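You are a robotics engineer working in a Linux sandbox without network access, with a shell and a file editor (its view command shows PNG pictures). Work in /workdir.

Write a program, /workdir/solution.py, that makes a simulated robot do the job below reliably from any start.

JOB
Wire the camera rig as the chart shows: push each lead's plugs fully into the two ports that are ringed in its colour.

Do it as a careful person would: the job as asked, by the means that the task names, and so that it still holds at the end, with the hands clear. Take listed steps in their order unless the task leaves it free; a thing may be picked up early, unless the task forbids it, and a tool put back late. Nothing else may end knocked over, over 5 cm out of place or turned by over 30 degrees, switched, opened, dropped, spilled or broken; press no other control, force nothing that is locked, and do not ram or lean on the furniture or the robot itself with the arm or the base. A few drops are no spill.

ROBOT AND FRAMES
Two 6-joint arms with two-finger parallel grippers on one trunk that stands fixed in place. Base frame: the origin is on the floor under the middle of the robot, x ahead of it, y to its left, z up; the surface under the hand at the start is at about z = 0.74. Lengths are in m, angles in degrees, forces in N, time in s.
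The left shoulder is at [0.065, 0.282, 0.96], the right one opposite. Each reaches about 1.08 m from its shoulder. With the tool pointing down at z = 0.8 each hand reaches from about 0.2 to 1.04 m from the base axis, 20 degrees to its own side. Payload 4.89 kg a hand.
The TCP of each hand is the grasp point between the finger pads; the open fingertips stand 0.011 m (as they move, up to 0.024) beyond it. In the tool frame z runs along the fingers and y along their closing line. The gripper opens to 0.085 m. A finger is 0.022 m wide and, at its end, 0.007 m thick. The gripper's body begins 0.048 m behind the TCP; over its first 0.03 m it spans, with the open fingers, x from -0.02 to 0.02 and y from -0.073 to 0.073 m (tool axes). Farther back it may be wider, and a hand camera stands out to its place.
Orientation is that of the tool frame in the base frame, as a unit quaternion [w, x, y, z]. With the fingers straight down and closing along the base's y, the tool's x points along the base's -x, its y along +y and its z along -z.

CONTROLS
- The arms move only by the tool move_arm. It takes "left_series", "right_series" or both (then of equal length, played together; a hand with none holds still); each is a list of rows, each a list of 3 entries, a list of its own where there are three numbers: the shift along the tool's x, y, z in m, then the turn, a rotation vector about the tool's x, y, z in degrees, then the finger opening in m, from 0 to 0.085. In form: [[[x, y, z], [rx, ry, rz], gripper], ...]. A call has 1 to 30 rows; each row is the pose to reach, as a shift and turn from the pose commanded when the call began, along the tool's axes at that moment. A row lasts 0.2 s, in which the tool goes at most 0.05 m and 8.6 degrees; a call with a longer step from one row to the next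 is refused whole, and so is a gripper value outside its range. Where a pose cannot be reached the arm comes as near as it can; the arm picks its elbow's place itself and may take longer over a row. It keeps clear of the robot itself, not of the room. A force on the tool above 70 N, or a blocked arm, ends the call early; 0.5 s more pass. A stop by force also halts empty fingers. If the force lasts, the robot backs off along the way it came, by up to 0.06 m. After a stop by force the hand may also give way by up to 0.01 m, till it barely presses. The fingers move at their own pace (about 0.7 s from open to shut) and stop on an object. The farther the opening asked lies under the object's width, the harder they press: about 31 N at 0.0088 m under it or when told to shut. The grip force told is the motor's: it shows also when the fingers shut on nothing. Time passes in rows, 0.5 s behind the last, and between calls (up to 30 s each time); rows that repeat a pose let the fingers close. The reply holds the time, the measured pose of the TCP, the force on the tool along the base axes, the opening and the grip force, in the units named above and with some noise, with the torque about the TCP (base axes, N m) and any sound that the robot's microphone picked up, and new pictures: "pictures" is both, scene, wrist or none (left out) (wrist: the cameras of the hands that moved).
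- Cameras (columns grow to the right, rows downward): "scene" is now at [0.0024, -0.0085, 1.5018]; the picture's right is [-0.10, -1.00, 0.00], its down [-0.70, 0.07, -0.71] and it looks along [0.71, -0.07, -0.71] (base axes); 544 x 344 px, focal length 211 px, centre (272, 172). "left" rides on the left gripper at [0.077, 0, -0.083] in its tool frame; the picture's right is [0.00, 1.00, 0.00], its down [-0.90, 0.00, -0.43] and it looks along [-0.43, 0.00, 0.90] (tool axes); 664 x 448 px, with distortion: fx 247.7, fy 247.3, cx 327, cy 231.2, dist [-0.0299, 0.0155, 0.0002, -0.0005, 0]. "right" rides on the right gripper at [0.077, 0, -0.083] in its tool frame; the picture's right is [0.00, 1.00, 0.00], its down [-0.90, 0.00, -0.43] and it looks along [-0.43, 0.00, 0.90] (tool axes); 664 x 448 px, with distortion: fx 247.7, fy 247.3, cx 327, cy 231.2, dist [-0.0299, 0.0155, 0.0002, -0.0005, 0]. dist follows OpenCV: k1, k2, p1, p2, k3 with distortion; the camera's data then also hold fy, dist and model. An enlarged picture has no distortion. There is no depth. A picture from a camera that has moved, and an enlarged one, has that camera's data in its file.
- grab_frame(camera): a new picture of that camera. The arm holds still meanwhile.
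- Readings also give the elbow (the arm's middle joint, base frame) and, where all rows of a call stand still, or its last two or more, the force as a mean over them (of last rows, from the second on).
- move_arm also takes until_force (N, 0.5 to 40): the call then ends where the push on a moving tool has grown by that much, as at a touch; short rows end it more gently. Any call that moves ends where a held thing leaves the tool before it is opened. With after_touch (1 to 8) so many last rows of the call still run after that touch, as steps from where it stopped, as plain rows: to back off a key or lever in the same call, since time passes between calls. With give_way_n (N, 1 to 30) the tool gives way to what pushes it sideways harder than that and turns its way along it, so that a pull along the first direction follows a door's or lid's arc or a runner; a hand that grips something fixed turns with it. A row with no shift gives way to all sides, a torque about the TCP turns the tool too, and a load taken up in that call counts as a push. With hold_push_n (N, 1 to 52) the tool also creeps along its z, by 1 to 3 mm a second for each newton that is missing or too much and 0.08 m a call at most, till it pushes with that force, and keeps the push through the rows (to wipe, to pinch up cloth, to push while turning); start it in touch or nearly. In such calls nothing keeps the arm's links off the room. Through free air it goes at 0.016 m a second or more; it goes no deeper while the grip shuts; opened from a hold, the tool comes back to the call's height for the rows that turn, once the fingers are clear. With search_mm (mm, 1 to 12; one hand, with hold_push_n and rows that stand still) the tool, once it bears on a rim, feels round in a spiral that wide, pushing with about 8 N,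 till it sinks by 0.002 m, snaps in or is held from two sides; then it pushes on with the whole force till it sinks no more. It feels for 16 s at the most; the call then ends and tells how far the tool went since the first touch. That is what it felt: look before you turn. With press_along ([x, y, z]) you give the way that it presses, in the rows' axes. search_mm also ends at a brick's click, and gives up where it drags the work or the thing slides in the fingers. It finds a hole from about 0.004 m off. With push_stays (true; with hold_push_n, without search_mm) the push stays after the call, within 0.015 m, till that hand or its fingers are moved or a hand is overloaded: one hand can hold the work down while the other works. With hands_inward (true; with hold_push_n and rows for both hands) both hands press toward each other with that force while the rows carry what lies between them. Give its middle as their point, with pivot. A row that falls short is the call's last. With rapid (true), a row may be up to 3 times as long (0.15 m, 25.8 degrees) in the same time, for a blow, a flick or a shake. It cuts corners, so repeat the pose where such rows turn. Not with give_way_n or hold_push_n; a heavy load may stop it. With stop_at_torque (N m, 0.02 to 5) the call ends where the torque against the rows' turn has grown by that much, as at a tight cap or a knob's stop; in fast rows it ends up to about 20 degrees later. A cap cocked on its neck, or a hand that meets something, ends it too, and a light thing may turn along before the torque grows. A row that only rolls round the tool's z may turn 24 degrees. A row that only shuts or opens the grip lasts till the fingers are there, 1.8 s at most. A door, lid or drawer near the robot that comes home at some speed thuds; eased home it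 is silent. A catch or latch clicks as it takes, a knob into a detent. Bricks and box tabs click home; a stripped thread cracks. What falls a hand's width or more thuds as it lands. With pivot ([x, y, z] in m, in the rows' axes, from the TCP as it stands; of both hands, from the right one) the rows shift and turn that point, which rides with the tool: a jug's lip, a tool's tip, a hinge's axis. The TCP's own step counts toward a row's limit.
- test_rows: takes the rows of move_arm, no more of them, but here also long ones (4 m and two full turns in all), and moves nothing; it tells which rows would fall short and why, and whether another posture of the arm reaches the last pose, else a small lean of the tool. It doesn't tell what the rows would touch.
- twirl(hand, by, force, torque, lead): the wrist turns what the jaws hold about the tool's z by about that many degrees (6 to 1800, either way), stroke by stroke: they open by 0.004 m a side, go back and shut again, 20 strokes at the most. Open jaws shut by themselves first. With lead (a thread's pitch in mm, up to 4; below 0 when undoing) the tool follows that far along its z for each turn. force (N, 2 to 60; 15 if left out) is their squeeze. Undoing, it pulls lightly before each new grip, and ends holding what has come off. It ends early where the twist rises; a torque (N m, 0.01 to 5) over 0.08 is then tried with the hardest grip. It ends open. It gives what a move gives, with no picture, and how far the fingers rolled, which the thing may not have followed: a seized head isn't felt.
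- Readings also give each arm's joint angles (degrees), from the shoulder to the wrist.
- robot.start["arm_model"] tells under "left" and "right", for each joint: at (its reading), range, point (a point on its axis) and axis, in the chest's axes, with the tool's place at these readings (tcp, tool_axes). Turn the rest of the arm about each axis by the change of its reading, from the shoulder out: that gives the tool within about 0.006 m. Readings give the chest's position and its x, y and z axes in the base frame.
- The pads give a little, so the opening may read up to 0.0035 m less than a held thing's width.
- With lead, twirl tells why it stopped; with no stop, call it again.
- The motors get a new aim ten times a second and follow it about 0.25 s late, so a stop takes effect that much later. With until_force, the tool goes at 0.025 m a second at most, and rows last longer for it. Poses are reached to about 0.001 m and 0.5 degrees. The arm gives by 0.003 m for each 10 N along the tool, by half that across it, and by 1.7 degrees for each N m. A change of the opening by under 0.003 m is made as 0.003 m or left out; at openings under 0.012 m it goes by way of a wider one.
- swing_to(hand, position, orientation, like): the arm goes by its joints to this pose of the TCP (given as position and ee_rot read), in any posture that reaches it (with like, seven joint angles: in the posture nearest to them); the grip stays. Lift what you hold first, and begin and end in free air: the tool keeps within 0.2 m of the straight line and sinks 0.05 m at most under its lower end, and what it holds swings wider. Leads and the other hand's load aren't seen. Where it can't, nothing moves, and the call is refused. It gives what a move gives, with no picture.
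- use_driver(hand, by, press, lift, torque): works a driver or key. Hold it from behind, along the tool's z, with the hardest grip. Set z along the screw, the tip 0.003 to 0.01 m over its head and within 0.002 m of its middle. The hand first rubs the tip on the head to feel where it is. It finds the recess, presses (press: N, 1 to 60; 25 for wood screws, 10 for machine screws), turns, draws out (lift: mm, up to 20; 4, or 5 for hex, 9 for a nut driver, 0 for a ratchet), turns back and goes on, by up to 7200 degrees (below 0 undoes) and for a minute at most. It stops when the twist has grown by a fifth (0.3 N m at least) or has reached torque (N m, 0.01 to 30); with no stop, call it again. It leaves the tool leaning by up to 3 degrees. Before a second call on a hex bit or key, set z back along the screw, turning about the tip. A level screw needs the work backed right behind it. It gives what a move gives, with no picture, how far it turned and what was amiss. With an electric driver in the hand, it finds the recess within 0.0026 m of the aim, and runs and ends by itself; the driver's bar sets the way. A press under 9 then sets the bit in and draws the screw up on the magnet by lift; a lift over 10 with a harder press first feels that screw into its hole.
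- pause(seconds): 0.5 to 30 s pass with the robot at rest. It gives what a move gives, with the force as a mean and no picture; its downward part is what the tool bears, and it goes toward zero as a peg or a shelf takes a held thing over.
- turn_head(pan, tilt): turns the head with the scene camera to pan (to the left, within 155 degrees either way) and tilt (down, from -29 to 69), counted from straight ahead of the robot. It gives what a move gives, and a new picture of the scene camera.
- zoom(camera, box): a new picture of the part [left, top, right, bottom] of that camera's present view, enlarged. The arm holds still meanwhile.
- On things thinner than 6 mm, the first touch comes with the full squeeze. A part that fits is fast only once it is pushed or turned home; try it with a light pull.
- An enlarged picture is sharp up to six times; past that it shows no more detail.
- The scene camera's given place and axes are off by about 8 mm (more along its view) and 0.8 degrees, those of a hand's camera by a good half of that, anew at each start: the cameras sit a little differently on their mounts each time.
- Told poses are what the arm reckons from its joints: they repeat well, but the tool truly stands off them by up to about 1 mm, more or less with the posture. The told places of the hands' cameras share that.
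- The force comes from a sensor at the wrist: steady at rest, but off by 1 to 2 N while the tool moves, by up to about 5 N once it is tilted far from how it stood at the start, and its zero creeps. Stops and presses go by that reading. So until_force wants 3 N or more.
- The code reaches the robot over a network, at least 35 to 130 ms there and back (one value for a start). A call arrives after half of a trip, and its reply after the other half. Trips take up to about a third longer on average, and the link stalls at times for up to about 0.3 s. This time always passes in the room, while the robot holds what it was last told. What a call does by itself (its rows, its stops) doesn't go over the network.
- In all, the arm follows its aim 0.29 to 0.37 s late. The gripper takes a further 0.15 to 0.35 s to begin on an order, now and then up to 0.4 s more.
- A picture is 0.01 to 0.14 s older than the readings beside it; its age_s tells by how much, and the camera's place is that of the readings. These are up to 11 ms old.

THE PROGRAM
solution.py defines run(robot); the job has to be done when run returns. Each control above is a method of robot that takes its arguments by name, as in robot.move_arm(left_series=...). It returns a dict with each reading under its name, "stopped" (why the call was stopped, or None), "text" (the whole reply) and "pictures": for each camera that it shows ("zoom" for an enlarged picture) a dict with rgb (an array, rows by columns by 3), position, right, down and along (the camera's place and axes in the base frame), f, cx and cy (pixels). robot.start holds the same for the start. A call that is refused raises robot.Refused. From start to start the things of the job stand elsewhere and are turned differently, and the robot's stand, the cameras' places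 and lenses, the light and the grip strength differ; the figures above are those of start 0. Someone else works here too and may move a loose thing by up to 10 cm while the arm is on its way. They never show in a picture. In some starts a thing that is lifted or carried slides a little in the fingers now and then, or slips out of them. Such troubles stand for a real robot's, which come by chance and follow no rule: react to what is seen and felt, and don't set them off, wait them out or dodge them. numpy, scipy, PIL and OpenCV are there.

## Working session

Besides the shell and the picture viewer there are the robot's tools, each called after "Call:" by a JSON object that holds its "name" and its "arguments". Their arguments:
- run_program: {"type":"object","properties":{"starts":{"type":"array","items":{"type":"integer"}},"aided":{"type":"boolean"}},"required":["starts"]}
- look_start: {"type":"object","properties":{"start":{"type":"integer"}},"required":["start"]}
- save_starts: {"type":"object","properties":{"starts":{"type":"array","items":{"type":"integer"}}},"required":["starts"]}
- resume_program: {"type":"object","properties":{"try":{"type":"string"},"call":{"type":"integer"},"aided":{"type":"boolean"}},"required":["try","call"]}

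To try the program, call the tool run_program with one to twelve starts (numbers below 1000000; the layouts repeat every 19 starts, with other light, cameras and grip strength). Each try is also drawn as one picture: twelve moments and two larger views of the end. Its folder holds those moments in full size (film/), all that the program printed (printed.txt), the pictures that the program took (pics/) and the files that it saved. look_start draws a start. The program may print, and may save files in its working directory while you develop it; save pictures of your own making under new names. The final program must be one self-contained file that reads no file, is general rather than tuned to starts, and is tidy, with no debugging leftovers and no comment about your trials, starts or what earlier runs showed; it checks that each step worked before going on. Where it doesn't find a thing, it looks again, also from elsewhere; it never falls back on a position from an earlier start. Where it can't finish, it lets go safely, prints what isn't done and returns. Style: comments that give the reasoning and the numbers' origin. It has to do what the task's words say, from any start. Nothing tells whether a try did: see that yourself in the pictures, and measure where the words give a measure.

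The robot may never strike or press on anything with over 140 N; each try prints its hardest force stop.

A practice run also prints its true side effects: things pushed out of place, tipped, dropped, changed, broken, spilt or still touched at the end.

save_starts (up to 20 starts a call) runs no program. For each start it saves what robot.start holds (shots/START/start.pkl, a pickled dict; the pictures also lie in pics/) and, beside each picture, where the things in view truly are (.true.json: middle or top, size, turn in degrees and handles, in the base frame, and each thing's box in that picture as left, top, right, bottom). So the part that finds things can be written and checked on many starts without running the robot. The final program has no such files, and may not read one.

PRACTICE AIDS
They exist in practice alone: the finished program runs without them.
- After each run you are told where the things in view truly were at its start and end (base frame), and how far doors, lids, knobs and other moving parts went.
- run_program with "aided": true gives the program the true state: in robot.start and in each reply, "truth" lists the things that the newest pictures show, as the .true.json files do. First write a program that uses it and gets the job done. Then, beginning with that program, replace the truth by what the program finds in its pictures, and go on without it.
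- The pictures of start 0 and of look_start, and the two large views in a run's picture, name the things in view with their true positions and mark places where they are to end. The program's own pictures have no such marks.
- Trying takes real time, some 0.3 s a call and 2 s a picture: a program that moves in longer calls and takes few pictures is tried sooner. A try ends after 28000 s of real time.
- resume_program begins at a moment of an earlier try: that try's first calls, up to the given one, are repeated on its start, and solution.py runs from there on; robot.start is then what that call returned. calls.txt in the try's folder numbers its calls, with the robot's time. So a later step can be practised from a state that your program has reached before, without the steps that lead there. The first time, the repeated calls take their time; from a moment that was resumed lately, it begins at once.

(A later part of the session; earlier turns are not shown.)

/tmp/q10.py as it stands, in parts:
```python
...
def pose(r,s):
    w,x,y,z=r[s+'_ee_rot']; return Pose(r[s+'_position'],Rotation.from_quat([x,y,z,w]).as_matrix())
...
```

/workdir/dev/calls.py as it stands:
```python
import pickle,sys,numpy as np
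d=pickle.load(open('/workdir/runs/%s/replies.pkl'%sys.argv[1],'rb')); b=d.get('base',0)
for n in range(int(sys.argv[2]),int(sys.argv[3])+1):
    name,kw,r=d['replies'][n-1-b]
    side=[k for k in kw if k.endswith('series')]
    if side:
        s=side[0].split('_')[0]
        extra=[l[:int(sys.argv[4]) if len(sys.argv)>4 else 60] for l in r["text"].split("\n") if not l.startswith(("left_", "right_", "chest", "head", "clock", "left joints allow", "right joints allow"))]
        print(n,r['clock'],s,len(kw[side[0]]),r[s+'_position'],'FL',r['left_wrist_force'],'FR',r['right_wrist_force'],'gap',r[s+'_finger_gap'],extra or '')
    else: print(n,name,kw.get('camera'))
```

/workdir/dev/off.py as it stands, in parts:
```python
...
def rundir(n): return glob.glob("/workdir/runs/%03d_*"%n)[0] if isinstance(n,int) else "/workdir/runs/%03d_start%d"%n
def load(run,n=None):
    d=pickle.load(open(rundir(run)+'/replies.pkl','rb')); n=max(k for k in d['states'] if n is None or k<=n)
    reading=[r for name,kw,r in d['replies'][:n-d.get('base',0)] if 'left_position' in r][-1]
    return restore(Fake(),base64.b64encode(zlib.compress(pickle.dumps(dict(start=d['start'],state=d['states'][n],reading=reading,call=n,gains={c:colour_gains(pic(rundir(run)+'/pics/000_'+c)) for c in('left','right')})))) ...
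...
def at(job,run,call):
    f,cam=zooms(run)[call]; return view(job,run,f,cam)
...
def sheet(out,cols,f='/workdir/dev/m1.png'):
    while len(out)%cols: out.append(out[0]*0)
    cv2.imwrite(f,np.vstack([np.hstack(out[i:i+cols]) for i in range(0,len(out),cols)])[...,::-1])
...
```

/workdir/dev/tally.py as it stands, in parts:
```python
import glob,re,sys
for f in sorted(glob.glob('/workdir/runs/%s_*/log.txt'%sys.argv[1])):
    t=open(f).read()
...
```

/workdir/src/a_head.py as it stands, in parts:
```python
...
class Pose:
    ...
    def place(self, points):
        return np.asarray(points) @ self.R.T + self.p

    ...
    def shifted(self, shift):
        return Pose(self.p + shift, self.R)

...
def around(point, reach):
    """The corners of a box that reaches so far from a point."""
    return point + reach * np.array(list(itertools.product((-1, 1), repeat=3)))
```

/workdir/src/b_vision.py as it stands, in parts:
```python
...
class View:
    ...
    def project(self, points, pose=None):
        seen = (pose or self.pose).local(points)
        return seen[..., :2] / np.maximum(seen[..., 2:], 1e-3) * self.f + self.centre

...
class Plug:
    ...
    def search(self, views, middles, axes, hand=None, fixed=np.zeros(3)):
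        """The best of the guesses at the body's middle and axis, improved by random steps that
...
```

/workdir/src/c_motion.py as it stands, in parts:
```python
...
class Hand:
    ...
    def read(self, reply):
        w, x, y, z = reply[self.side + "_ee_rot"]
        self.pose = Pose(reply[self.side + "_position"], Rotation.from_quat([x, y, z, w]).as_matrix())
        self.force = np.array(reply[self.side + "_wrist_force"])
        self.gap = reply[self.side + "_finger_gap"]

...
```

View /workdir/dev/m1.png

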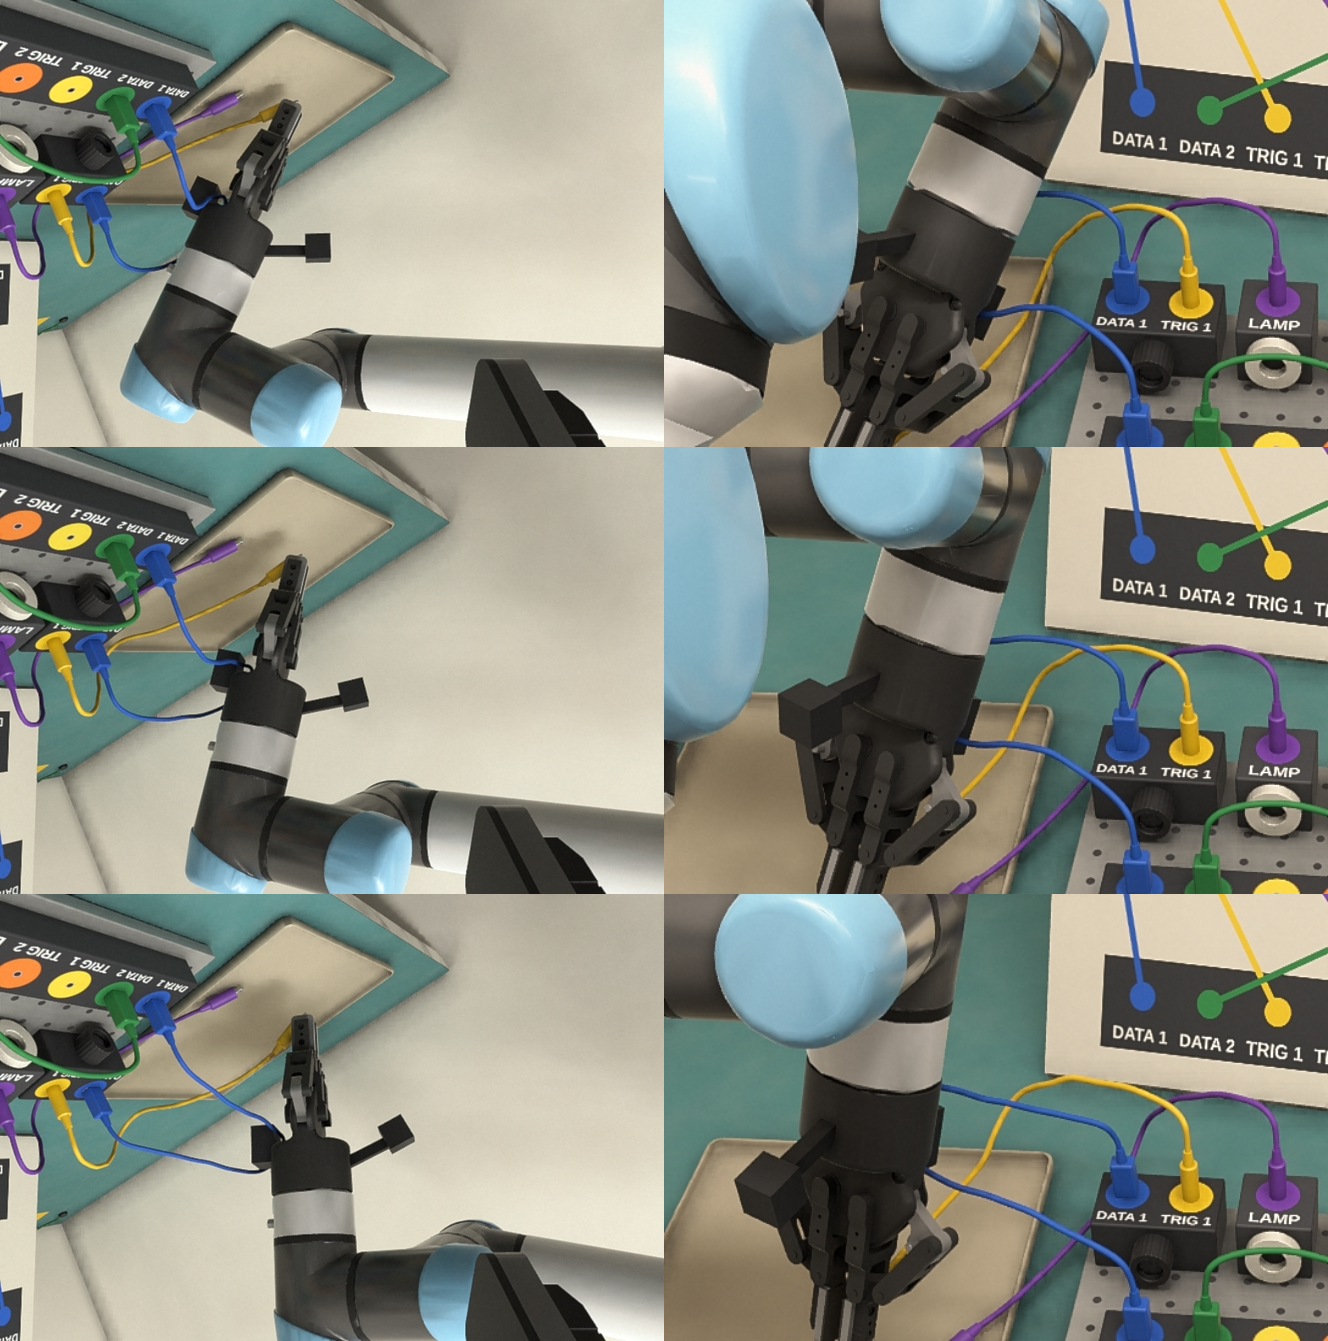

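```bash
cd /workdir && sed -n 1,75p src/a_head.py; python3 dev/calls.py 040_start2048 500 523 200; grep -n "lying2\|SETB\|descent" runs/040_start2048/log.txt | tail -14 | cut -c1-170
```

```text
"""Wire the camera rig: each lead goes into the two ports that are ringed in its colour.

The plugs lie flat and the ports face up, so a plug is taken by a corner of the pads with the
tool leaning about 45 degrees one way, and pushed in with the tool leaning as much the other way.
Such a grip lets the plug swivel under a side load of 2 to 3 N. That rules out feeling for the
hole, so the plug is aimed by sight: the holding hand's camera and the idle hand's camera, a
quarter turn apart, both see the plug and the rings, and so tell where the one is over the other.

The back row (the devices) is wired first and the front row (the hub) last, because the hand
reaches over the hub to get at the devices.

Lengths are in m, angles in degrees, forces in N.
"""
import itertools

import cv2
import numpy as np
from scipy.optimize import least_squares
from scipy.spatial.transform import Rotation
from scipy.stats import theilslopes

# The teal mat's red, green and blue in a picture without a colour cast. It serves as a grey card.
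MAT_COLOUR = np.array([0.708, 1.0, 0.946])

# Hue range and least saturation of each colour. With the cast taken out, the hues lie at about 5,
# 23, 46, 128, 222 and 276; glare takes orange up to 32 and yellow up to 60. The beige trays
# (saturation 0.25) and the mat (hue 171) set the limits for yellow and for green.
COLOURS = {
    "red": (-14, 13, 0.48),
    "orange": (14, 35, 0.50),
    "yellow": (37, 66, 0.48),
    "green": (95, 149, 0.33),
    "blue": (207, 243, 0.40),
    "purple": (252, 310, 0.30),
}
MAT = (150, 200, 0.15)

# The plugs, as measured in enlarged pictures: width and thickness of the body (equal where it is
# round), width and length of the metal tip. Behind the body a boot tapers to the cord.
PLUGS = {
    "blue": (0.016, 0.012, 0.012, 0.009),
    "green": (0.016, 0.012, 0.012, 0.009),
    "yellow": (0.012, 0.012, 0.0035, 0.014),
    "orange": (0.012, 0.012, 0.0035, 0.014),
    "purple": (0.012, 0.012, 0.0055, 0.010),
    "red": (0.012, 0.012, 0.0055, 0.010),
}
BODY = 0.027
BOOT = 0.010

# The rig, as measured in pictures, in its own frame: origin amid the hub's rings, x toward the
# devices, y along the hub. The ports themselves are measured anew at each start.
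RING_RADIUS = 0.015
HUB_HEIGHT = 0.0405                                        # of the hub's top over the table
RIG_BOXES = np.array([
    [[-0.041, -0.164, -0.05], [0.142, 0.164, -0.028]],     # plate
    [[-0.031, -0.132, -0.05], [0.019, 0.132, 0.0]],        # hub
    [[0.084, -0.158, -0.05], [0.132, 0.158, 0.012]],       # devices
    [[0.076, 0.005, -0.05], [0.132, 0.058, 0.018]],        # lamp
    [[0.064, 0.098, -0.05], [0.132, 0.130, 0.008]],        # lenses
    [[0.064, -0.130, -0.05], [0.132, -0.098, 0.008]],
])
CHART_FOOT = 0.165      # the chart stands no nearer than this behind the hub's rings,
CHART_LEAN = 0.33       # leans back by this much for each m of height
CHART_HEIGHT = 0.27     # and is this high

# The far corner of a nearly shut pad in the tool frame (half a finger's width, and the 0.024 m
# that the tips stand beyond the TCP), and how far behind the body's face the pads take a plug:
# from 0.016 m on, the pads' other corner stays off the port's face.
PAD_X, PAD_Z = 0.011, 0.0235
GRIP_BACK = 0.019
FULLY_OPEN = 0.085

RIM_HEIGHT = 0.012      # of the trays' rims over the table, as measured; their floors lie at 0.004
TABLE_GUESS = 0.74      # from the task; serves only until the rings are measured
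500 788.9 left 11 [0.6818, 0.1983, 0.8712] FL [0.5, -0.1, 0.2] FR [1.5, -0.6, 0.3] gap 0.0429 
501 zoom left
502 790.7 left 1 [0.6818, 0.1986, 0.8713] FL [0.4, -0.1, 0.0] FR [1.3, -0.6, 0.2] gap 0.0259 
503 792.6 left 6 [0.6819, 0.2153, 0.8201] FL [1.0, 1.0, 0.1] FR [1.3, -1.0, 0.6] gap 0.0259 
504 794.5 left 5 [0.6811, 0.2162, 0.8005] FL [0.7, 1.2, 0.2] FR [1.2, -0.9, 0.5] gap 0.0259 
505 795.4 left 1 [0.681, 0.2164, 0.802] FL [1.0, 1.2, 0.1] FR [1.3, -0.7, 0.4] gap 0.0259 
506 796.8 left 1 [0.681, 0.2164, 0.802] FL [1.0, 1.3, 0.1] FR [1.4, -0.8, 0.3] gap 0.0195 
507 798.1 left 1 [0.681, 0.2164, 0.802] FL [0.8, 1.0, 0.4] FR [1.5, -0.7, 0.5] gap 0.0248 
508 799.5 left 3 [0.6813, 0.2162, 0.8321] FL [1.1, 1.7, 0.0] FR [1.5, -0.8, 0.7] gap 0.0253 
509 802.0 left 9 [0.4896, 0.2805, 1.0292] FL [1.3, 0.3, -0.1] FR [0.7, -0.7, 0.6] gap 0.0851 
510 zoom left
511 805.0 left 8 [0.6636, 0.3708, 0.9134] FL [0.5, 0.0, 0.3] FR [0.9, -0.9, 0.5] gap 0.0851 
512 zoom left
513 zoom left
514 zoom left
515 809.4 left 15 [0.6775, 0.2773, 0.814] FL [2.0, 2.1, 1.0] FR [1.0, -0.9, 0.1] gap 0.0451 
516 zoom left
517 811.5 left 1 [0.6776, 0.2773, 0.8141] FL [2.1, 2.1, 0.8] FR [1.1, -0.7, 0.3] gap 0.0253 
518 812.8 left 3 [0.6821, 0.2222, 0.8051] FL [1.9, 2.2, 0.6] FR [0.6, -0.8, 0.7] gap 0.0253 
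519 814.7 left 5 [0.6808, 0.2229, 0.7854] FL [1.9, 2.2, 0.9] FR [0.5, -0.9, 0.3] gap 0.0253 
520 815.6 left 1 [0.681, 0.2231, 0.7872] FL [1.9, 2.1, 0.3] FR [0.5, -1.0, 0.7] gap 0.0253 
521 817.0 left 1 [0.681, 0.2231, 0.7872] FL [1.9, 2.2, 0.7] FR [0.6, -0.9, 0.3] gap 0.0195 
522 818.5 left 1 [0.681, 0.2231, 0.7872] FL [1.9, 2.1, 0.5] FR [0.7, -1.1, 0.3] gap 0.0259 
523 819.8 left 3 [0.6807, 0.2231, 0.8174] FL [1.9, 1.9, 0.2] FR [0.8, -1.0, 0.5] gap 0.0259 
349: 837.2 #534 descent short -3.1 miss [ 0.1 -0.2 -3.1] z 21.2 [1.7 2.1 0.6]
350: 842.2 #538 SETBACK the device's blue plug the fingers shut to 20 mm, which is not the plug's size
401: 926.6 #588 lying2 blue mid [0.6833 0.2056 0.7786] rig [  2. 145.] tail -91 pitch -68 roll 10 share 0.75
403: 932.3 #591 descent short -2.7 miss [ 0.   0.2 -2.7] z 31.1 [0.5 0.9 0. ]
404: 937.5 #595 SETBACK the device's blue plug the fingers shut to 20 mm, which is not the plug's size
410: 947.0 #603 lying2 blue mid [0.6839 0.2062 0.7785] rig [  3. 146.] tail -93 pitch -68 roll 11 share 0.79
413: 957.0 #607 descent short -2.8 miss [-0.3  0.3 -2.8] z 22.7 [0.6 1.8 0.8]
414: 962.0 #611 SETBACK the device's blue plug the fingers shut to 20 mm, which is not the plug's size
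448:1008.1 #638 lying2 blue mid [0.6629 0.1254 0.8031] rig [-18.  65.] tail 24 pitch -66 roll 10 share 1.00
450:1013.0 #641 descent short -3.0 miss [-0.5  0.3 -3. ] z 56.8 [ 0.9 -0.9  0.1]
451:1018.0 #645 SETBACK the device's blue plug the fingers shut to 20 mm, which is not the plug's size
457:1026.7 #653 lying2 blue mid [0.6627 0.1262 0.8032] rig [-18.  66.] tail 24 pitch -66 roll 10 share 0.96
460:1032.4 #656 descent short -2.8 miss [-0.2 -0.1 -2.8] z 48.0 [ 1.1 -1.4 -0.1]
461:1037.4 #660 SETBACK the device's blue plug the fingers shut to 20 mm, which is not the plug's size
```

```bash
cd /workdir && cat > /tmp/mk.py <<'E'
import pickle,sys
d=pickle.load(open('/workdir/runs/040_start2048/replies.pkl','rb'))
name,kw,r=d['replies'][310]
rows=kw['left_series']
src='''
import numpy as np
from scipy.spatial.transform import Rotation as R
ROWS=%r
BACK=%s
def run(robot):
    x=robot.move_arm(right_series=[[[0,0,0],[-8*n,0,0],0.085] for n in range(1,5)]+[[[0,0,0],[-32,-8*n,0],0.085] for n in range(1,3)])
    w,a,b,c=x['left_ee_rot']; up=R.from_quat([a,b,c,w]).inv().apply([0,0,1]); z0=x['left_position'][2]
    def go(rows):
        x=robot.move_arm(left_series=rows)
        print(x['left_position'],x['left_wrist_force'],x['left_finger_gap'],[l for l in x['text'].split('\\n') if 'heard' in l])
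        robot.zoom(camera='right',box=[232,150,472,310])
    def line(v,n): go([[(v*(k+1)/n).tolist(),[0,0,0],0] for k in range(n)])
    v=np.array([0,0,-BACK]); line(v,4)
    rise=(0.89-z0-v@up)*up
    line(rise/2,3); line(rise/2,3)
    p=np.array(ROWS[-1][0])-v-rise; rv=np.array(ROWS[-1][1]); r=R.from_rotvec(rv/3,degrees=True)
    for part in range(3):
        go([[((r**part).inv().apply(p/3)*(k+1)/4).tolist(),(rv/3*(k+1)/4).tolist(),0] for k in range(4)])
'''%(rows,sys.argv[1])
open('/workdir/solution.py','w').write(src)
E
python3 /tmp/mk.py 0.05; cat > dev/last.py <<'E'
import glob,cv2,numpy as np,sys
fs=sorted(glob.glob('/workdir/runs/%s_*/pics/*zoom.png'%sys.argv[1]),key=lambda f:int(f.split('/')[-1].split('_')[0]))
ims=[cv2.resize(cv2.imread(f),(500,337)) for f in fs[-int(sys.argv[2]):]]
while len(ims)%3: ims.append(ims[0]*0)
cv2.imwrite('/workdir/dev/m1.png',np.vstack([np.hstack(ims[i:i+3]) for i in range(0,len(ims),3)]))
E
```

```text
(no output)
```

Call:
{"name": "resume_program", "arguments": {"try": "040_start2048", "call": 310}}

```text
start 2048: the program ran to its end; ended at 460 s after 13 calls; force stops 0; side effects: rig yellow lead a is still touched; picture: runs/043_start2048/film.png
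truly, at the start (base frame, m): blue lead middle [0.749, 0.478, 0.746]; blue plug middle [0.632, 0.496, 0.75], turned -89.0 degrees; blue plug middle [0.632, 0.457, 0.75], turned -89.0 degrees; yellow lead middle [0.751, 0.396, 0.746]; yellow plug middle [0.63, 0.414, 0.75], turned -89.0 degrees; yellow plug middle [0.631, 0.374, 0.75], turned -89.0 degrees; purple lead middle [0.752, 0.314, 0.746]; purple plug middle [0.634, 0.332, 0.75], turned -89.0 degrees; purple plug middle [0.634, 0.292, 0.75], turned -89.0 degrees; red lead middle [0.767, -0.185, 0.746]; red plug middle [0.648, -0.172, 0.75], turned -86.0 degrees; red plug middle [0.65, -0.212, 0.75], turned -87.0 degrees; orange lead middle [0.772, -0.266, 0.746]; orange plug middle [0.651, -0.254, 0.75], turned -86.0 degrees; orange plug middle [0.653, -0.294, 0.75], turned -87.0 degrees; green lead middle [0.776, -0.349, 0.746]
truly, at the end (base frame, m): blue lead middle [0.711, 0.268, 0.838]; blue plug middle [0.682, 0.173, 0.796], turned -90.0 degrees; blue plug middle [0.781, 0.247, 0.755], turned -66.0 degrees; yellow lead middle [0.763, 0.268, 0.911]; yellow plug middle [0.644, 0.345, 0.893], turned -149.0 degrees; yellow plug middle [0.795, 0.151, 0.804], turned -90.0 degrees; purple lead middle [0.812, 0.192, 0.794]; purple plug middle [0.688, 0.298, 0.751], turned -137.0 degrees; purple plug middle [0.795, 0.092, 0.812], turned -90.0 degrees; red lead middle [0.822, -0.072, 0.788]; red plug middle [0.795, 0.027, 0.8], turned -92.0 degrees; red plug middle [0.701, -0.179, 0.751], turned -49.0 degrees; orange lead middle [0.829, -0.126, 0.786]; orange plug middle [0.794, -0.033, 0.804], turned -91.0 degrees; orange plug middle [0.717, -0.243, 0.75], turned -50.0 degrees; green lead middle [0.719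, -0.012, 0.825]
[0.6949, 0.3254, 0.8211] [-0.1, -0.9, -0.3] 0.012 []
[0.6949, 0.3256, 0.8558] [0.2, -1.0, 0.2] 0.012 []
[0.6945, 0.3255, 0.8901] [-0.1, -1.3, -0.4] 0.012 []
[0.6726, 0.3308, 0.8909] [-0.1, -0.3, -0.1] 0.012 ['heard: pop']
[0.6488, 0.3382, 0.8915] [0.6, -0.8, -0.1] 0.012 []
[0.625, 0.3448, 0.8926] [1.3, -1.9, -0.4] 0.012 []
```

```bash
cd /workdir && python3 dev/last.py 043 6
```

```text
(no output)
```

View /workdir/dev/m1.png

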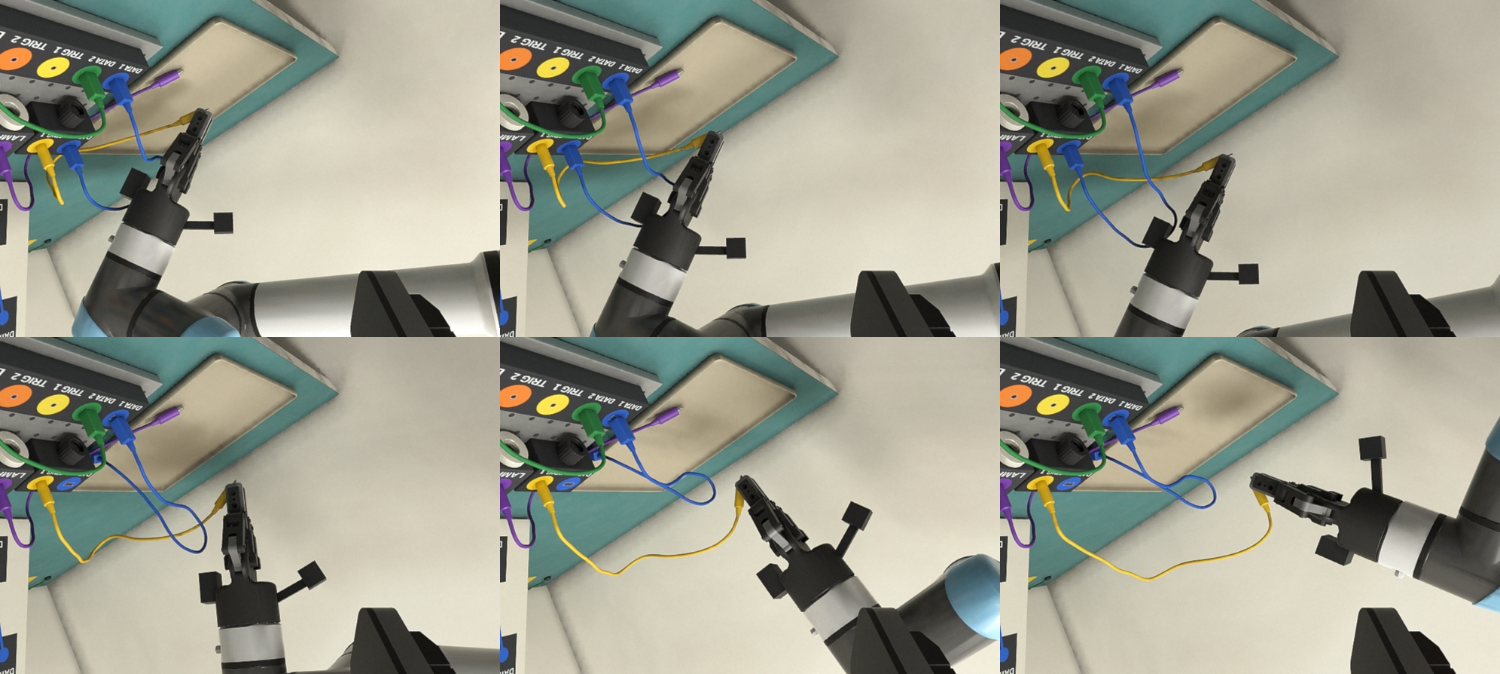

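```bash
cd /workdir && cat dev/off.py; cat dev/near.py; sed -n 75,160p src/a_head.py; sed -n 1,110p src/b_vision.py
```

```text
"""offline helpers: job=load(run,call); view(job,run,num,side)"""
import sys,pickle,time,glob,os,json,zlib,base64
__name__="replay"
src=''.join(open(f).read() for f in sorted(glob.glob('/workdir/src/[a-e]_*.py')))+open('/workdir/dev/hooks.py').read()
exec(compile(src,'src','exec'))
np.set_printoptions(precision=4,suppress=True,linewidth=200)
from PIL import Image
class Fake:
    start=None; Refused=Exception
def rundir(n): return glob.glob("/workdir/runs/%03d_*"%n)[0] if isinstance(n,int) else "/workdir/runs/%03d_start%d"%n
def load(run,n=None):
    d=pickle.load(open(rundir(run)+'/replies.pkl','rb')); n=max(k for k in d['states'] if n is None or k<=n)
    reading=[r for name,kw,r in d['replies'][:n-d.get('base',0)] if 'left_position' in r][-1]
    return restore(Fake(),base64.b64encode(zlib.compress(pickle.dumps(dict(start=d['start'],state=d['states'][n],reading=reading,call=n,gains={c:colour_gains(pic(rundir(run)+'/pics/000_'+c)) for c in('left','right')})))))
def pic(f):
    d=json.load(open(f+'.json')); d['rgb']=np.array(Image.open(f+'.png').convert('RGB')); return d
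def view(job,run,num,side):
    return View(pic(rundir(run)+'/pics/%03d_zoom'%num),side,job.hands[side=='right'].gains,job.hands[side=='right'].mount_error)
def zooms(run):
    """call number -> (picture number, camera)"""
    d=pickle.load(open(rundir(run)+'/replies.pkl','rb')); fs=sorted(int(os.path.basename(f).split('_')[0]) for f in glob.glob(rundir(run)+'/pics/*_zoom.png'))
    cs=[(i+1+d.get('base',0),kw['camera']) for i,(name,kw,r) in enumerate(d['replies']) if name=='zoom']
    return {c:(f,cam) for (c,cam),f in zip(cs,fs[-len(cs):])}
def at(job,run,call):
    f,cam=zooms(run)[call]; return view(job,run,f,cam)
def showclutter(cl,table,pts=None,k=4):
    im=cv2.applyColorMap(np.clip((cl.tops-table)/0.02*255,0,255).astype(np.uint8),cv2.COLORMAP_VIRIDIS); im=cv2.resize(im,None,fx=k,fy=k,interpolation=0)
    if pts is not None:
        for p in pts:
            if p[2]<table+0.012: cv2.circle(im,tuple((((p[:2]-cl.corner)/0.001+.5)*k)[::-1].astype(int)),1,(0,0,255),-1)
    return im
def draw(plug,views,pose,out,size=400,reach=.032):
    k=len(views)-len(plug.last[0])
    for v,(pts,seen,n),g in zip(views,[([],[],[])]*k+plug.last[0],[[]]*k+plug.last[1]):
        im=(v.rgb*255).astype(np.uint8).copy(); im=cv2.resize(im,None,fx=3,fy=3)
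        for part in plug.parts:
            cv2.polylines(im,[cv2.convexHull((v.project(pose.place(part))*3+1).round().astype(np.int32))],True,(255,255,255),1)
        for s,ok in zip(seen,g): cv2.circle(im,tuple((s*3+1).round().astype(int)),2,(0,0,0) if ok else (255,0,0),-1)
        c=v.project(pose.place(-UP*.010))*3; r=int(v.pixels_per_m(pose.p)*reach*3)
        out.append(cv2.resize(cv2.getRectSubPix(im,(2*r,2*r),tuple(c.astype(float))),(size,size),interpolation=cv2.INTER_AREA))
def sheet(out,cols,f='/workdir/dev/m1.png'):
    while len(out)%cols: out.append(out[0]*0)
    cv2.imwrite(f,np.vstack([np.hstack(out[i:i+cols]) for i in range(0,len(out),cols)])[...,::-1])
def reading(run,call):
    d=pickle.load(open(rundir(run)+'/replies.pkl','rb'))
    return [r for name,kw,r in d['replies'][:call-d.get('base',0)] if 'left_position' in r][-1]
def resight(job,R,call,side,colour,out,flat=True,tilt=45,sides=None):
    h=job.hands[side=='right']; plug=job.plugs[colour]; h.read(reading(R,call))
    views=[at(job,R,call)]+[at(job,R,c) for c in (sides or [call-1])]; job.rig.register(views)
    tool=views[0].told@h.mount.inverse()
    held=Grasp(plug,plug.frame(np.zeros(3),np.array([-1.,0,0]),np.array([0,1.,0]) if flat else UP),tilt,0.02).held
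    pose,share=plug.fit_held(views,Fingers(side,tool,h.gap),held); hd=tool.inverse()@pose
    print(call,'share %.2f'%share,'tip in tool',(hd.place(UP*plug.tip)*1000).round(2),'angle %.1f'%np.degrees(np.arctan2(hd.R[2,2],hd.R[0,2])),'spare %.1f'%(spare(hd)*1000))
    draw(plug,views,pose,out); return pose,views
exec(open('/workdir/dev/off.py').read())
import re
def plugdist(job,balls,keys):
    best=(9,None,None)
    for key in keys:
        b=job.rig.ports[key]+[[-0.008,-0.009,0],[0.008,0.009,BODY+BOOT+0.005]]
        d=box_distance(job.rig.pose.local(balls[:,:3]),b[0],b[1])-balls[:,3]
        if d.min()<best[0]: best=(d.min(),key,int(d.argmin()))
    return best
rows=[]
for f in sorted(glob.glob('/workdir/runs/02[2358]_*/log.txt')):
    m=re.search(r'(\d+)_start(\d+)',f); R=(int(m[1]),int(m[2]))
    try: d=pickle.load(open(rundir(R)+'/replies.pkl','rb'))
    except Exception: continue
    if not d['states']: continue
    job=load(R); done=[]
    for l in open(f):
        m=re.search(r"#(\d+) DONE \('(\w+)', '(\w+)'\)",l)
        if m: done.append((m[2],m[3]))
        m=re.search(r"#(\d+) (descent short|put down short)",l)
        if m:
            c=int(m[1]); name_,kw,r=d['replies'][c-1]; h=job.hands['right_series' in kw]; h.read(r)
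            b=h.arm.balls(h.pose,h.gap)
            if b is not None and done: rows.append((*plugdist(job,b,done),R,c,m[2]))
rows.sort(key=lambda r:r[0])
print(len(rows))
for r in rows[:45]: print('%.1f'%(r[0]*1000),*r[1:])
TABLE_GUESS = 0.74      # from the task; serves only until the rings are measured
UP = np.array([0.0, 0.0, 1.0])
TOOL_DOWN = np.diag([-1.0, 1.0, -1.0])


class Setback(Exception):
    """A step did not work; the message says what was seen or felt."""


# ---------------------------------------------------------------- geometry

def unit(v):
    return v / np.linalg.norm(v, axis=-1, keepdims=True)


def turn(axis, degrees):
    return cv2.Rodrigues(np.asarray(axis, float) * np.radians(degrees))[0]


def heading(v):
    return np.degrees(np.arctan2(v[1], v[0]))


def tool_axes(yaw, lean):
    """The tool pointing down, leant toward +x by `lean`, then turned about the vertical."""
    return turn(UP, yaw) @ turn([0, 1, 0], -lean) @ TOOL_DOWN


class Pose:
    """A rigid placement: position p and axes R (as columns)."""

    def __init__(self, p=(0.0, 0.0, 0.0), R=np.eye(3)):
        self.p, self.R = np.array(p, float), np.array(R, float)

    @staticmethod
    def of(step):
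        """From a shift and a rotation vector in radians."""
        return Pose(step[:3], cv2.Rodrigues(np.array(step[3:6], float))[0])

    def __matmul__(self, other):
        return Pose(self.p + self.R @ other.p, self.R @ other.R)

    def inverse(self):
        return Pose(-self.R.T @ self.p, self.R.T)

    def place(self, points):
        return np.asarray(points) @ self.R.T + self.p

    def local(self, points):
        return (np.asarray(points) - self.p) @ self.R

    def shifted(self, shift):
        return Pose(self.p + shift, self.R)

    def step_to(self, other):
        """The shift and rotation vector, in this pose's axes, that lead to the other pose."""
        return np.r_[self.local(other.p), Rotation.from_matrix(self.R.T @ other.R).as_rotvec()]

    def gap_to(self, other):
        """Distance and angle to the other pose."""
        step = self.step_to(other)
        return np.linalg.norm(step[:3]), np.degrees(np.linalg.norm(step[3:]))

    def toward(self, other, share):
        return self @ Pose.of(self.step_to(other) * share)


def box_distance(points, low, high):
    """Signed distance of points from a box that lies along the axes."""
    beyond = np.maximum(low - points, points - high)
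    return np.linalg.norm(np.maximum(beyond, 0), axis=-1) + np.minimum(beyond.max(-1), 0)


def circle(radius, count):
    angles = np.arange(count) * 2 * np.pi / count
    return radius * np.c_[np.cos(angles), np.sin(angles), np.zeros(count)]


def around(point, reach):
    """The corners of a box that reaches so far from a point."""
    return point + reach * np.array(list(itertools.product((-1, 1), repeat=3)))


# ---------------------------------------------------------------- pictures

def sample(image, uv):
    """Bilinear values of a picture at an array of pixels; zero outside it."""
    flat = np.clip(uv.reshape(-1, 2), -9, 9999).astype(np.float32)
    padded = np.zeros((len(flat) // 1024 * 1024 + 1024, 2), np.float32)     # remap wants a 2D map
    padded[:len(flat)] = flat
    values = cv2.remap(image, padded.reshape(-1, 1024, 2), None, cv2.INTER_LINEAR)
    return values.reshape(-1, *image.shape[2:])[:len(flat)].reshape(uv.shape[:-1] + image.shape[2:])


def camera_pose(picture):
    axes = np.stack([picture["right"], picture["down"], picture["along"]], 1)
    return Pose(picture["position"], Rotation.from_matrix(axes).as_matrix())


def colour_gains(picture):
    """The gains that take out a camera's colour cast, from a picture of the table.

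    Whatever the cast, the mat is the least red of the large things, and fills over an eighth.
    """
    pixels = cv2.blur(picture["rgb"].astype(np.float32), (5, 5)).reshape(-1, 3)
    pixels = pixels[pixels.min(1) > 40]
    tints = pixels / pixels[:, 1:2]
    rough = np.median(tints[tints[:, 0] < np.percentile(tints[:, 0], 12)], 0)
    mat = np.median(tints[np.linalg.norm(tints / rough - 1, axis=1) < 0.08], 0)
    return (MAT_COLOUR / mat).astype(np.float32)


class View:
    """A picture without distortion, and where it was taken from."""

    def __init__(self, picture, camera, gains, mount_error):
        self.camera = camera
        self.rgb = picture["rgb"].astype(np.float32) / 255
        true = np.where(self.rgb > 0.99, 1, np.minimum(self.rgb * gains, 1))    # burnt out stays so
        self.hsv = cv2.cvtColor(cv2.GaussianBlur(true, (0, 0), 0.6), cv2.COLOR_RGB2HSV)
        self.told = camera_pose(picture)
        self.pose = self.told @ mount_error
        self.f = picture["f"]
        self.centre = np.array([picture["cx"], picture["cy"]]) - 0.5    # to pixel indices
        self.size = np.array(self.rgb.shape[1::-1])
        self.masks = {}

    def project(self, points, pose=None):
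        seen = (pose or self.pose).local(points)
        return seen[..., :2] / np.maximum(seen[..., 2:], 1e-3) * self.f + self.centre

    def rays(self, uv):
        flat = (np.asarray(uv) - self.centre) / self.f
        return unit(np.concatenate([flat, np.ones_like(flat[..., :1])], -1) @ self.pose.R.T)

    def at_height(self, uv, z):
        rays = self.rays(uv)
        return self.pose.p + rays * (z - self.pose.p[2]) / np.minimum(rays[..., 2:], -1e-3)

    def pixels_per_m(self, point):
        return self.f / self.pose.local(point)[2]

    def shows(self, uv, margin=0):
        return np.all((uv > margin) & (uv < self.size - 1 - margin), -1)

    def mask(self, colour, pale=False):
        """Where the picture has the colour; with `pale`, down to a saturation of 0.2."""
        if (colour, pale) not in self.masks:
            low, high, saturation = COLOURS.get(colour, MAT)
            hue, sat, value = np.moveaxis(self.hsv, -1, 0)
            # Black parts have a random hue, so some absolute colourfulness is asked for too; less of
            # the mat, which is dull in a shadow.
            vivid = (sat > (0.2 if pale else saturation)) & (sat * value > (0.06 if colour in COLOURS else 0.025))
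            fits = vivid & ((hue - low) % 360 <= high - low)
            self.masks[colour, pale] = fits.astype(np.float32)
        return self.masks[colour, pale]

    def without(self, image, solids):
        """The image with zeros where it shows the solids, each given by its corners."""
        image = image.copy()
        for points in solids:
            if self.pose.local(points)[:, 2].min() > 0.02:
                hull = cv2.convexHull(np.round(self.project(points)).astype(np.int32))
                cv2.fillConvexPoly(image, hull, 0)
        return image

    def from_above(self, image, middle, reach, cell):
        """The image laid on the level plane through `middle`, and the place of each cell."""
        steps = np.arange(-reach, reach, cell)
        grid = middle + np.stack(np.meshgrid(steps, steps, [0.0], indexing="ij"), -1)[:, :, 0]
        return sample(image, self.project(grid)), grid

    def edges(self, mask, uv, normals, reach):
        """Where the mask's colour ends along each outward normal, within `reach` pixels of uv."""
        steps = np.arange(-np.ceil(reach) - 3, np.ceil(reach) + 3.1, 0.5)
        inside = sample(mask, uv[:, None] + steps[:, None] * normals[:, None])
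        sums = np.cumsum(inside, 1)
        drop = (2 * sums[:, 6:-6] - sums[:, :-12] - sums[:, 12:]) / 6      # 3 px before - after
        best = np.argmax(drop - 0.2 * np.abs(steps[6:-6]) / reach, 1)
        rough = uv + (steps[6:-6][best] + 0.25)[:, None] * normals
        # The mask's border depends on its thresholds. The true edge lies where the blur has mixed
        # the colours of both sides equally; the sum of the inner colour's shares finds that place.
        across = np.arange(-3.5, 3.6, 0.5)
        profile = sample(self.rgb, rough[:, None] + across[:, None] * normals[:, None])
        inner, outer = profile[:, :2].mean(1), profile[:, -2:].mean(1)
        contrast = np.maximum(np.sum((inner - outer) ** 2, 1), 1e-6)
        share = np.einsum("nkc,nc->nk", profile - outer[:, None], inner - outer) / contrast[:, None]
        offset = np.clip(share, 0, 1).sum(1) * 0.5 - 3.75
        found = (drop[np.arange(len(uv)), best] > 0.7) & self.shows(rough, 4)
        return rough + offset[:, None] * normals, found
```

```bash
cd /workdir && cat > dev/loops.py <<'E'
exec(open('/workdir/dev/off.py').read())
import re
out=[]
colour=sys.argv[2]
for f in sorted(glob.glob('/workdir/runs/%s_*/log.txt'%sys.argv[1])):
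    m=re.search(r'(\d+)_start(\d+)',f); R=(int(m[1]),int(m[2])); t=open(f).read()
    d=pickle.load(open(rundir(R)+'/replies.pkl','rb'))
    if not d['states']: continue
    m=re.search(r"#(\d+) sight \('%s', 'hub'\)"%colour,t)
    if not m: continue
    before=t[:m.start()]
    c=int(re.findall(r"#(\d+) descent short",before)[-1]); w=int(re.findall(r"#(\d+) lying %s"%colour,before)[-1])-1
    job=load(R,c); v=at(job,R,w); name_,kw,r=d['replies'][c-1]; h=job.hands['right_series' in kw]; h.read(r)
    im=(v.rgb*255).astype(np.uint8).copy()
    for back,col in((0,(255,0,0)),(0.06,(255,255,255))):
        tool=h.pose.shifted(-back*h.pose.R[:,2])
        pts=tool.place(around(np.array([-0.041,0,-0.105]),np.array([0.011,0.016,0.018])))
        cv2.polylines(im,[cv2.convexHull(v.project(pts).round().astype(np.int32))],True,col,1)
    im=im[150:448,40:400] if h.side=='left' else im[150:448,264:624]
    im=im.copy(); cv2.putText(im,'%d_%d'%R,(3,14),0,0.5,(255,0,0),2); out.append(im)
sheet(out,4)
E
python3 dev/loops.py 040 yellow
```

```text
(no output)
```

View /workdir/dev/m1.png

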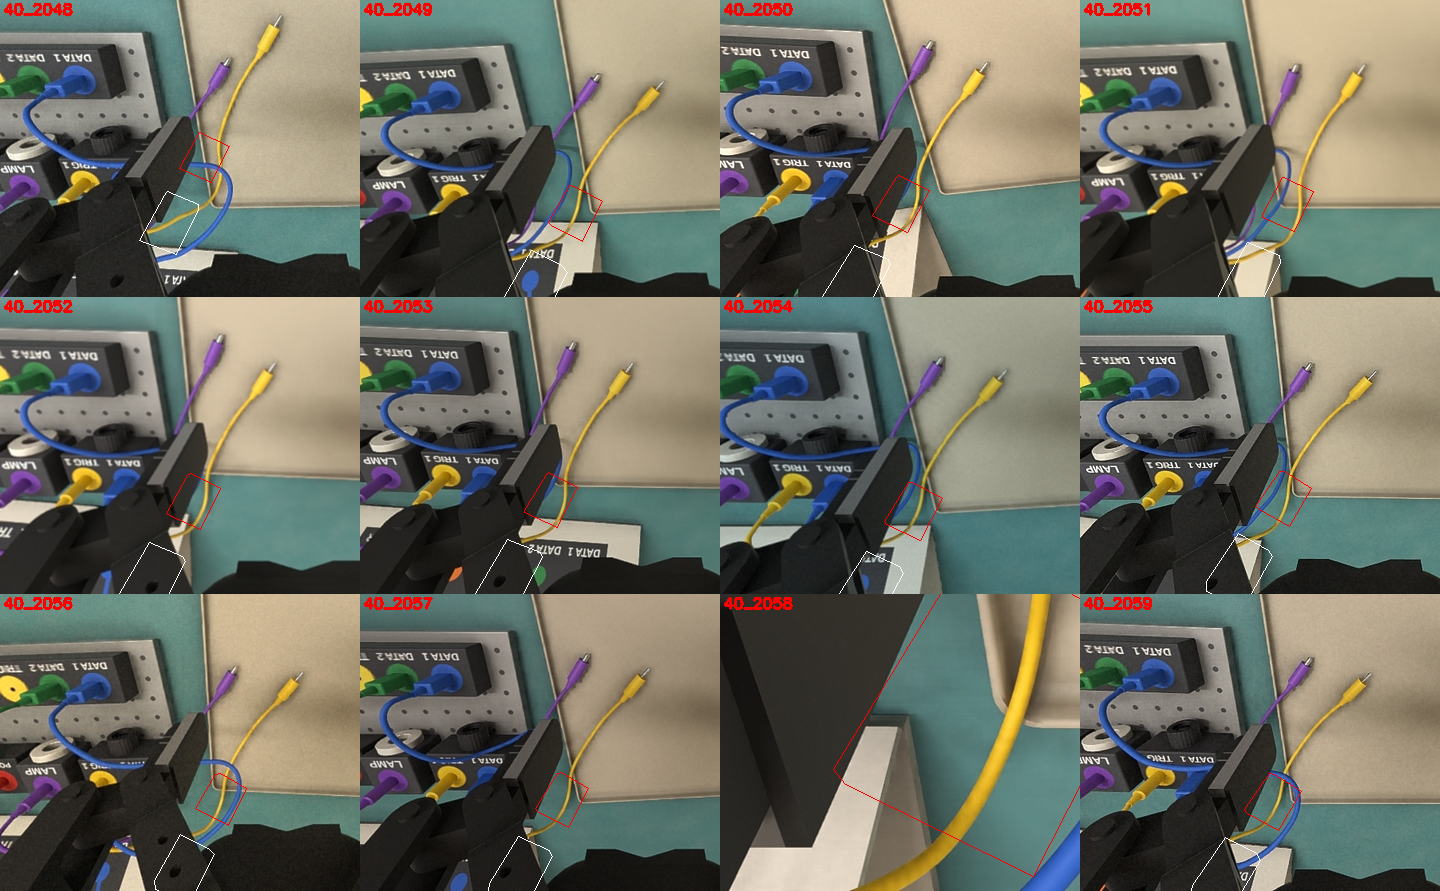

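```bash
cd /workdir && grep -l "held the hand back" runs/0[2-4]*/log.txt; cat > /tmp/a.py <<'E'
import glob,pickle,numpy as np,re
rows=[]
for f in sorted(glob.glob('/workdir/runs/0[24][02358]_*/replies.pkl')):
    d=pickle.load(open(f,'rb')); rs=d['replies']; last=None
    for i,(n,kw,r) in enumerate(rs):
        if n!='move_arm': continue
        side='left' if 'left_series' in kw else 'right'
        if kw.get('until_force')==4.5 and last:
            mv=[j for j in range(i) if rs[j][0]=='move_arm' and side+'_series' in rs[j][1]]
            a,b=mv[-2],mv[-1]
            if rs[b][1].get('until_force'): continue
            dF=np.subtract(rs[b][2][side+'_wrist_force'],rs[a][2][side+'_wrist_force'])
            row=rs[b][1][side+'_series'][-1]
            rows.append((np.linalg.norm(dF),f.split('/')[-2],b+1,side,dF.round(1),len(rs[b][1][side+'_series']),round(np.linalg.norm(row[0]),3),round(np.linalg.norm(row[1]))))
        last=r
rows.sort(key=lambda r:-r[0]); print(len(rows),np.percentile([r[0] for r in rows],[50,75,90,99]))
for r in rows[:12]: print(r)
print(np.percentile([r[6] for r in rows],[0,10,50,90,100]),np.percentile([r[7] for r in rows],[0,10,50,90,100]))
E
python3 /tmp/a.py
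cat > /tmp/mk.py <<'E'
import pickle,sys
d=pickle.load(open('/workdir/runs/040_start2048/replies.pkl','rb'))
name,kw,r=d['replies'][310]
rows=kw['left_series']
src='''
ROWS=%r
def run(robot):
    x=robot.move_arm(left_series=ROWS,until_force=%s)
    print(x['clock'],x['left_position'],x['left_wrist_force'],x['left_finger_gap'],x['stopped'],[l for l in x['text'].split('\\n') if 'heard' in l])
'''%(rows,sys.argv[1])
open('/workdir/solution.py','w').write(src)
E
python3 /tmp/mk.py 4.5
```

```text
182 [3.14879719 4.18649531 5.57353233 7.58790061]
(np.float64(8.802840450672726), '040_start2050', 291, 'left', array([-6.8,  5.5,  1. ]), 15, np.float64(0.129), 92)
(np.float64(7.7756028705175), '040_start2051', 298, 'left', array([-6.6,  1.3, -3.9]), 15, np.float64(0.127), 93)
(np.float64(7.543871685016919), '040_start2055', 299, 'left', array([ 2.9, -5.9,  3.7]), 16, np.float64(0.134), 97)
(np.float64(7.161005515987263), '040_start2051', 372, 'left', array([-5.8,  0. , -4.2]), 15, np.float64(0.122), 89)
(np.float64(7.044856279584418), '040_start2055', 359, 'left', array([ 2.5, -5.7,  3.3]), 14, np.float64(0.123), 87)
(np.float64(6.902897942168927), '040_start2050', 349, 'left', array([-6. ,  3.4,  0.3]), 14, np.float64(0.112), 87)
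(np.float64(6.836665854054885), '040_start2051', 342, 'right', array([ 4.7, -2.3, -4.4]), 15, np.float64(0.102), 90)
(np.float64(6.660330322138685), '040_start2053', 270, 'left', array([ 4.4, -1.4,  4.8]), 16, np.float64(0.117), 102)
(np.float64(6.582552696332936), '040_start2050', 263, 'left', array([-5.4,  2.4,  2.9]), 16, np.float64(0.142), 99)
(np.float64(6.5810333535091585), '040_start2051', 416, 'right', array([ 4.1, -2.5, -4.5]), 14, np.float64(0.109), 82)
(np.float64(6.3095166217389425), '025_start2034', 253, 'left', array([ 3.2, -4.6, -2.9]), 16, np.float64(0.162), 98)
(np.float64(6.248999919987197), '040_start2052', 373, 'right', array([ 0.5, -4.2,  4.6]), 14, np.float64(0.115), 88)
[0.09   0.103  0.123  0.1389 0.206 ] [ 51.   87.1  91.   99.  114. ]
```

Call:
{"name": "resume_program", "arguments": {"try": "040_start2048", "call": 310}}

```text
start 2048: the program ran to its end; ended at 450 s after 1 calls; force stops 0; side effects: rig yellow lead a is still touched; rig blue lead is still touched; picture: runs/044_start2048/film.png
truly, at the start (base frame, m): blue lead middle [0.749, 0.478, 0.746]; blue plug middle [0.632, 0.496, 0.75], turned -89.0 degrees; blue plug middle [0.632, 0.457, 0.75], turned -89.0 degrees; yellow lead middle [0.751, 0.396, 0.746]; yellow plug middle [0.63, 0.414, 0.75], turned -89.0 degrees; yellow plug middle [0.631, 0.374, 0.75], turned -89.0 degrees; purple lead middle [0.752, 0.314, 0.746]; purple plug middle [0.634, 0.332, 0.75], turned -89.0 degrees; purple plug middle [0.634, 0.292, 0.75], turned -89.0 degrees; red lead middle [0.767, -0.185, 0.746]; red plug middle [0.648, -0.172, 0.75], turned -86.0 degrees; red plug middle [0.65, -0.212, 0.75], turned -87.0 degrees; orange lead middle [0.772, -0.266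, 0.746]; orange plug middle [0.651, -0.254, 0.75], turned -86.0 degrees; orange plug middle [0.653, -0.294, 0.75], turned -87.0 degrees; green lead middle [0.776, -0.349, 0.746]
truly, at the end (base frame, m): blue lead middle [0.728, 0.26, 0.879]; blue plug middle [0.681, 0.172, 0.795], turned -90.0 degrees; blue plug middle [0.793, 0.202, 0.809], turned -92.0 degrees; yellow lead middle [0.799, 0.262, 0.831]; yellow plug middle [0.658, 0.343, 0.808], turned -147.0 degrees; yellow plug middle [0.795, 0.151, 0.804], turned -91.0 degrees; purple lead middle [0.813, 0.192, 0.793]; purple plug middle [0.688, 0.298, 0.751], turned -136.0 degrees; purple plug middle [0.795, 0.092, 0.812], turned -90.0 degrees; red lead middle [0.822, -0.072, 0.788]; red plug middle [0.795, 0.027, 0.8], turned -92.0 degrees; red plug middle [0.701, -0.179, 0.751], turned -49.0 degrees; orange lead middle [0.829, -0.126, 0.786]; orange plug middle [0.794, -0.033, 0.804], turned -91.0 degrees; orange plug middle [0.717, -0.243, 0.75], turned -50.0 degrees; green lead middle [0.719, -0.012, 0.825]
449.8 [0.6483, 0.3449, 0.824] [0.3, -0.9, -0.5] 0.012 stopped in row 7 (left hand): the force on the tool changed by as much as was asked; the commanded pose now lies on the row's line, as far along as the tool got []
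```

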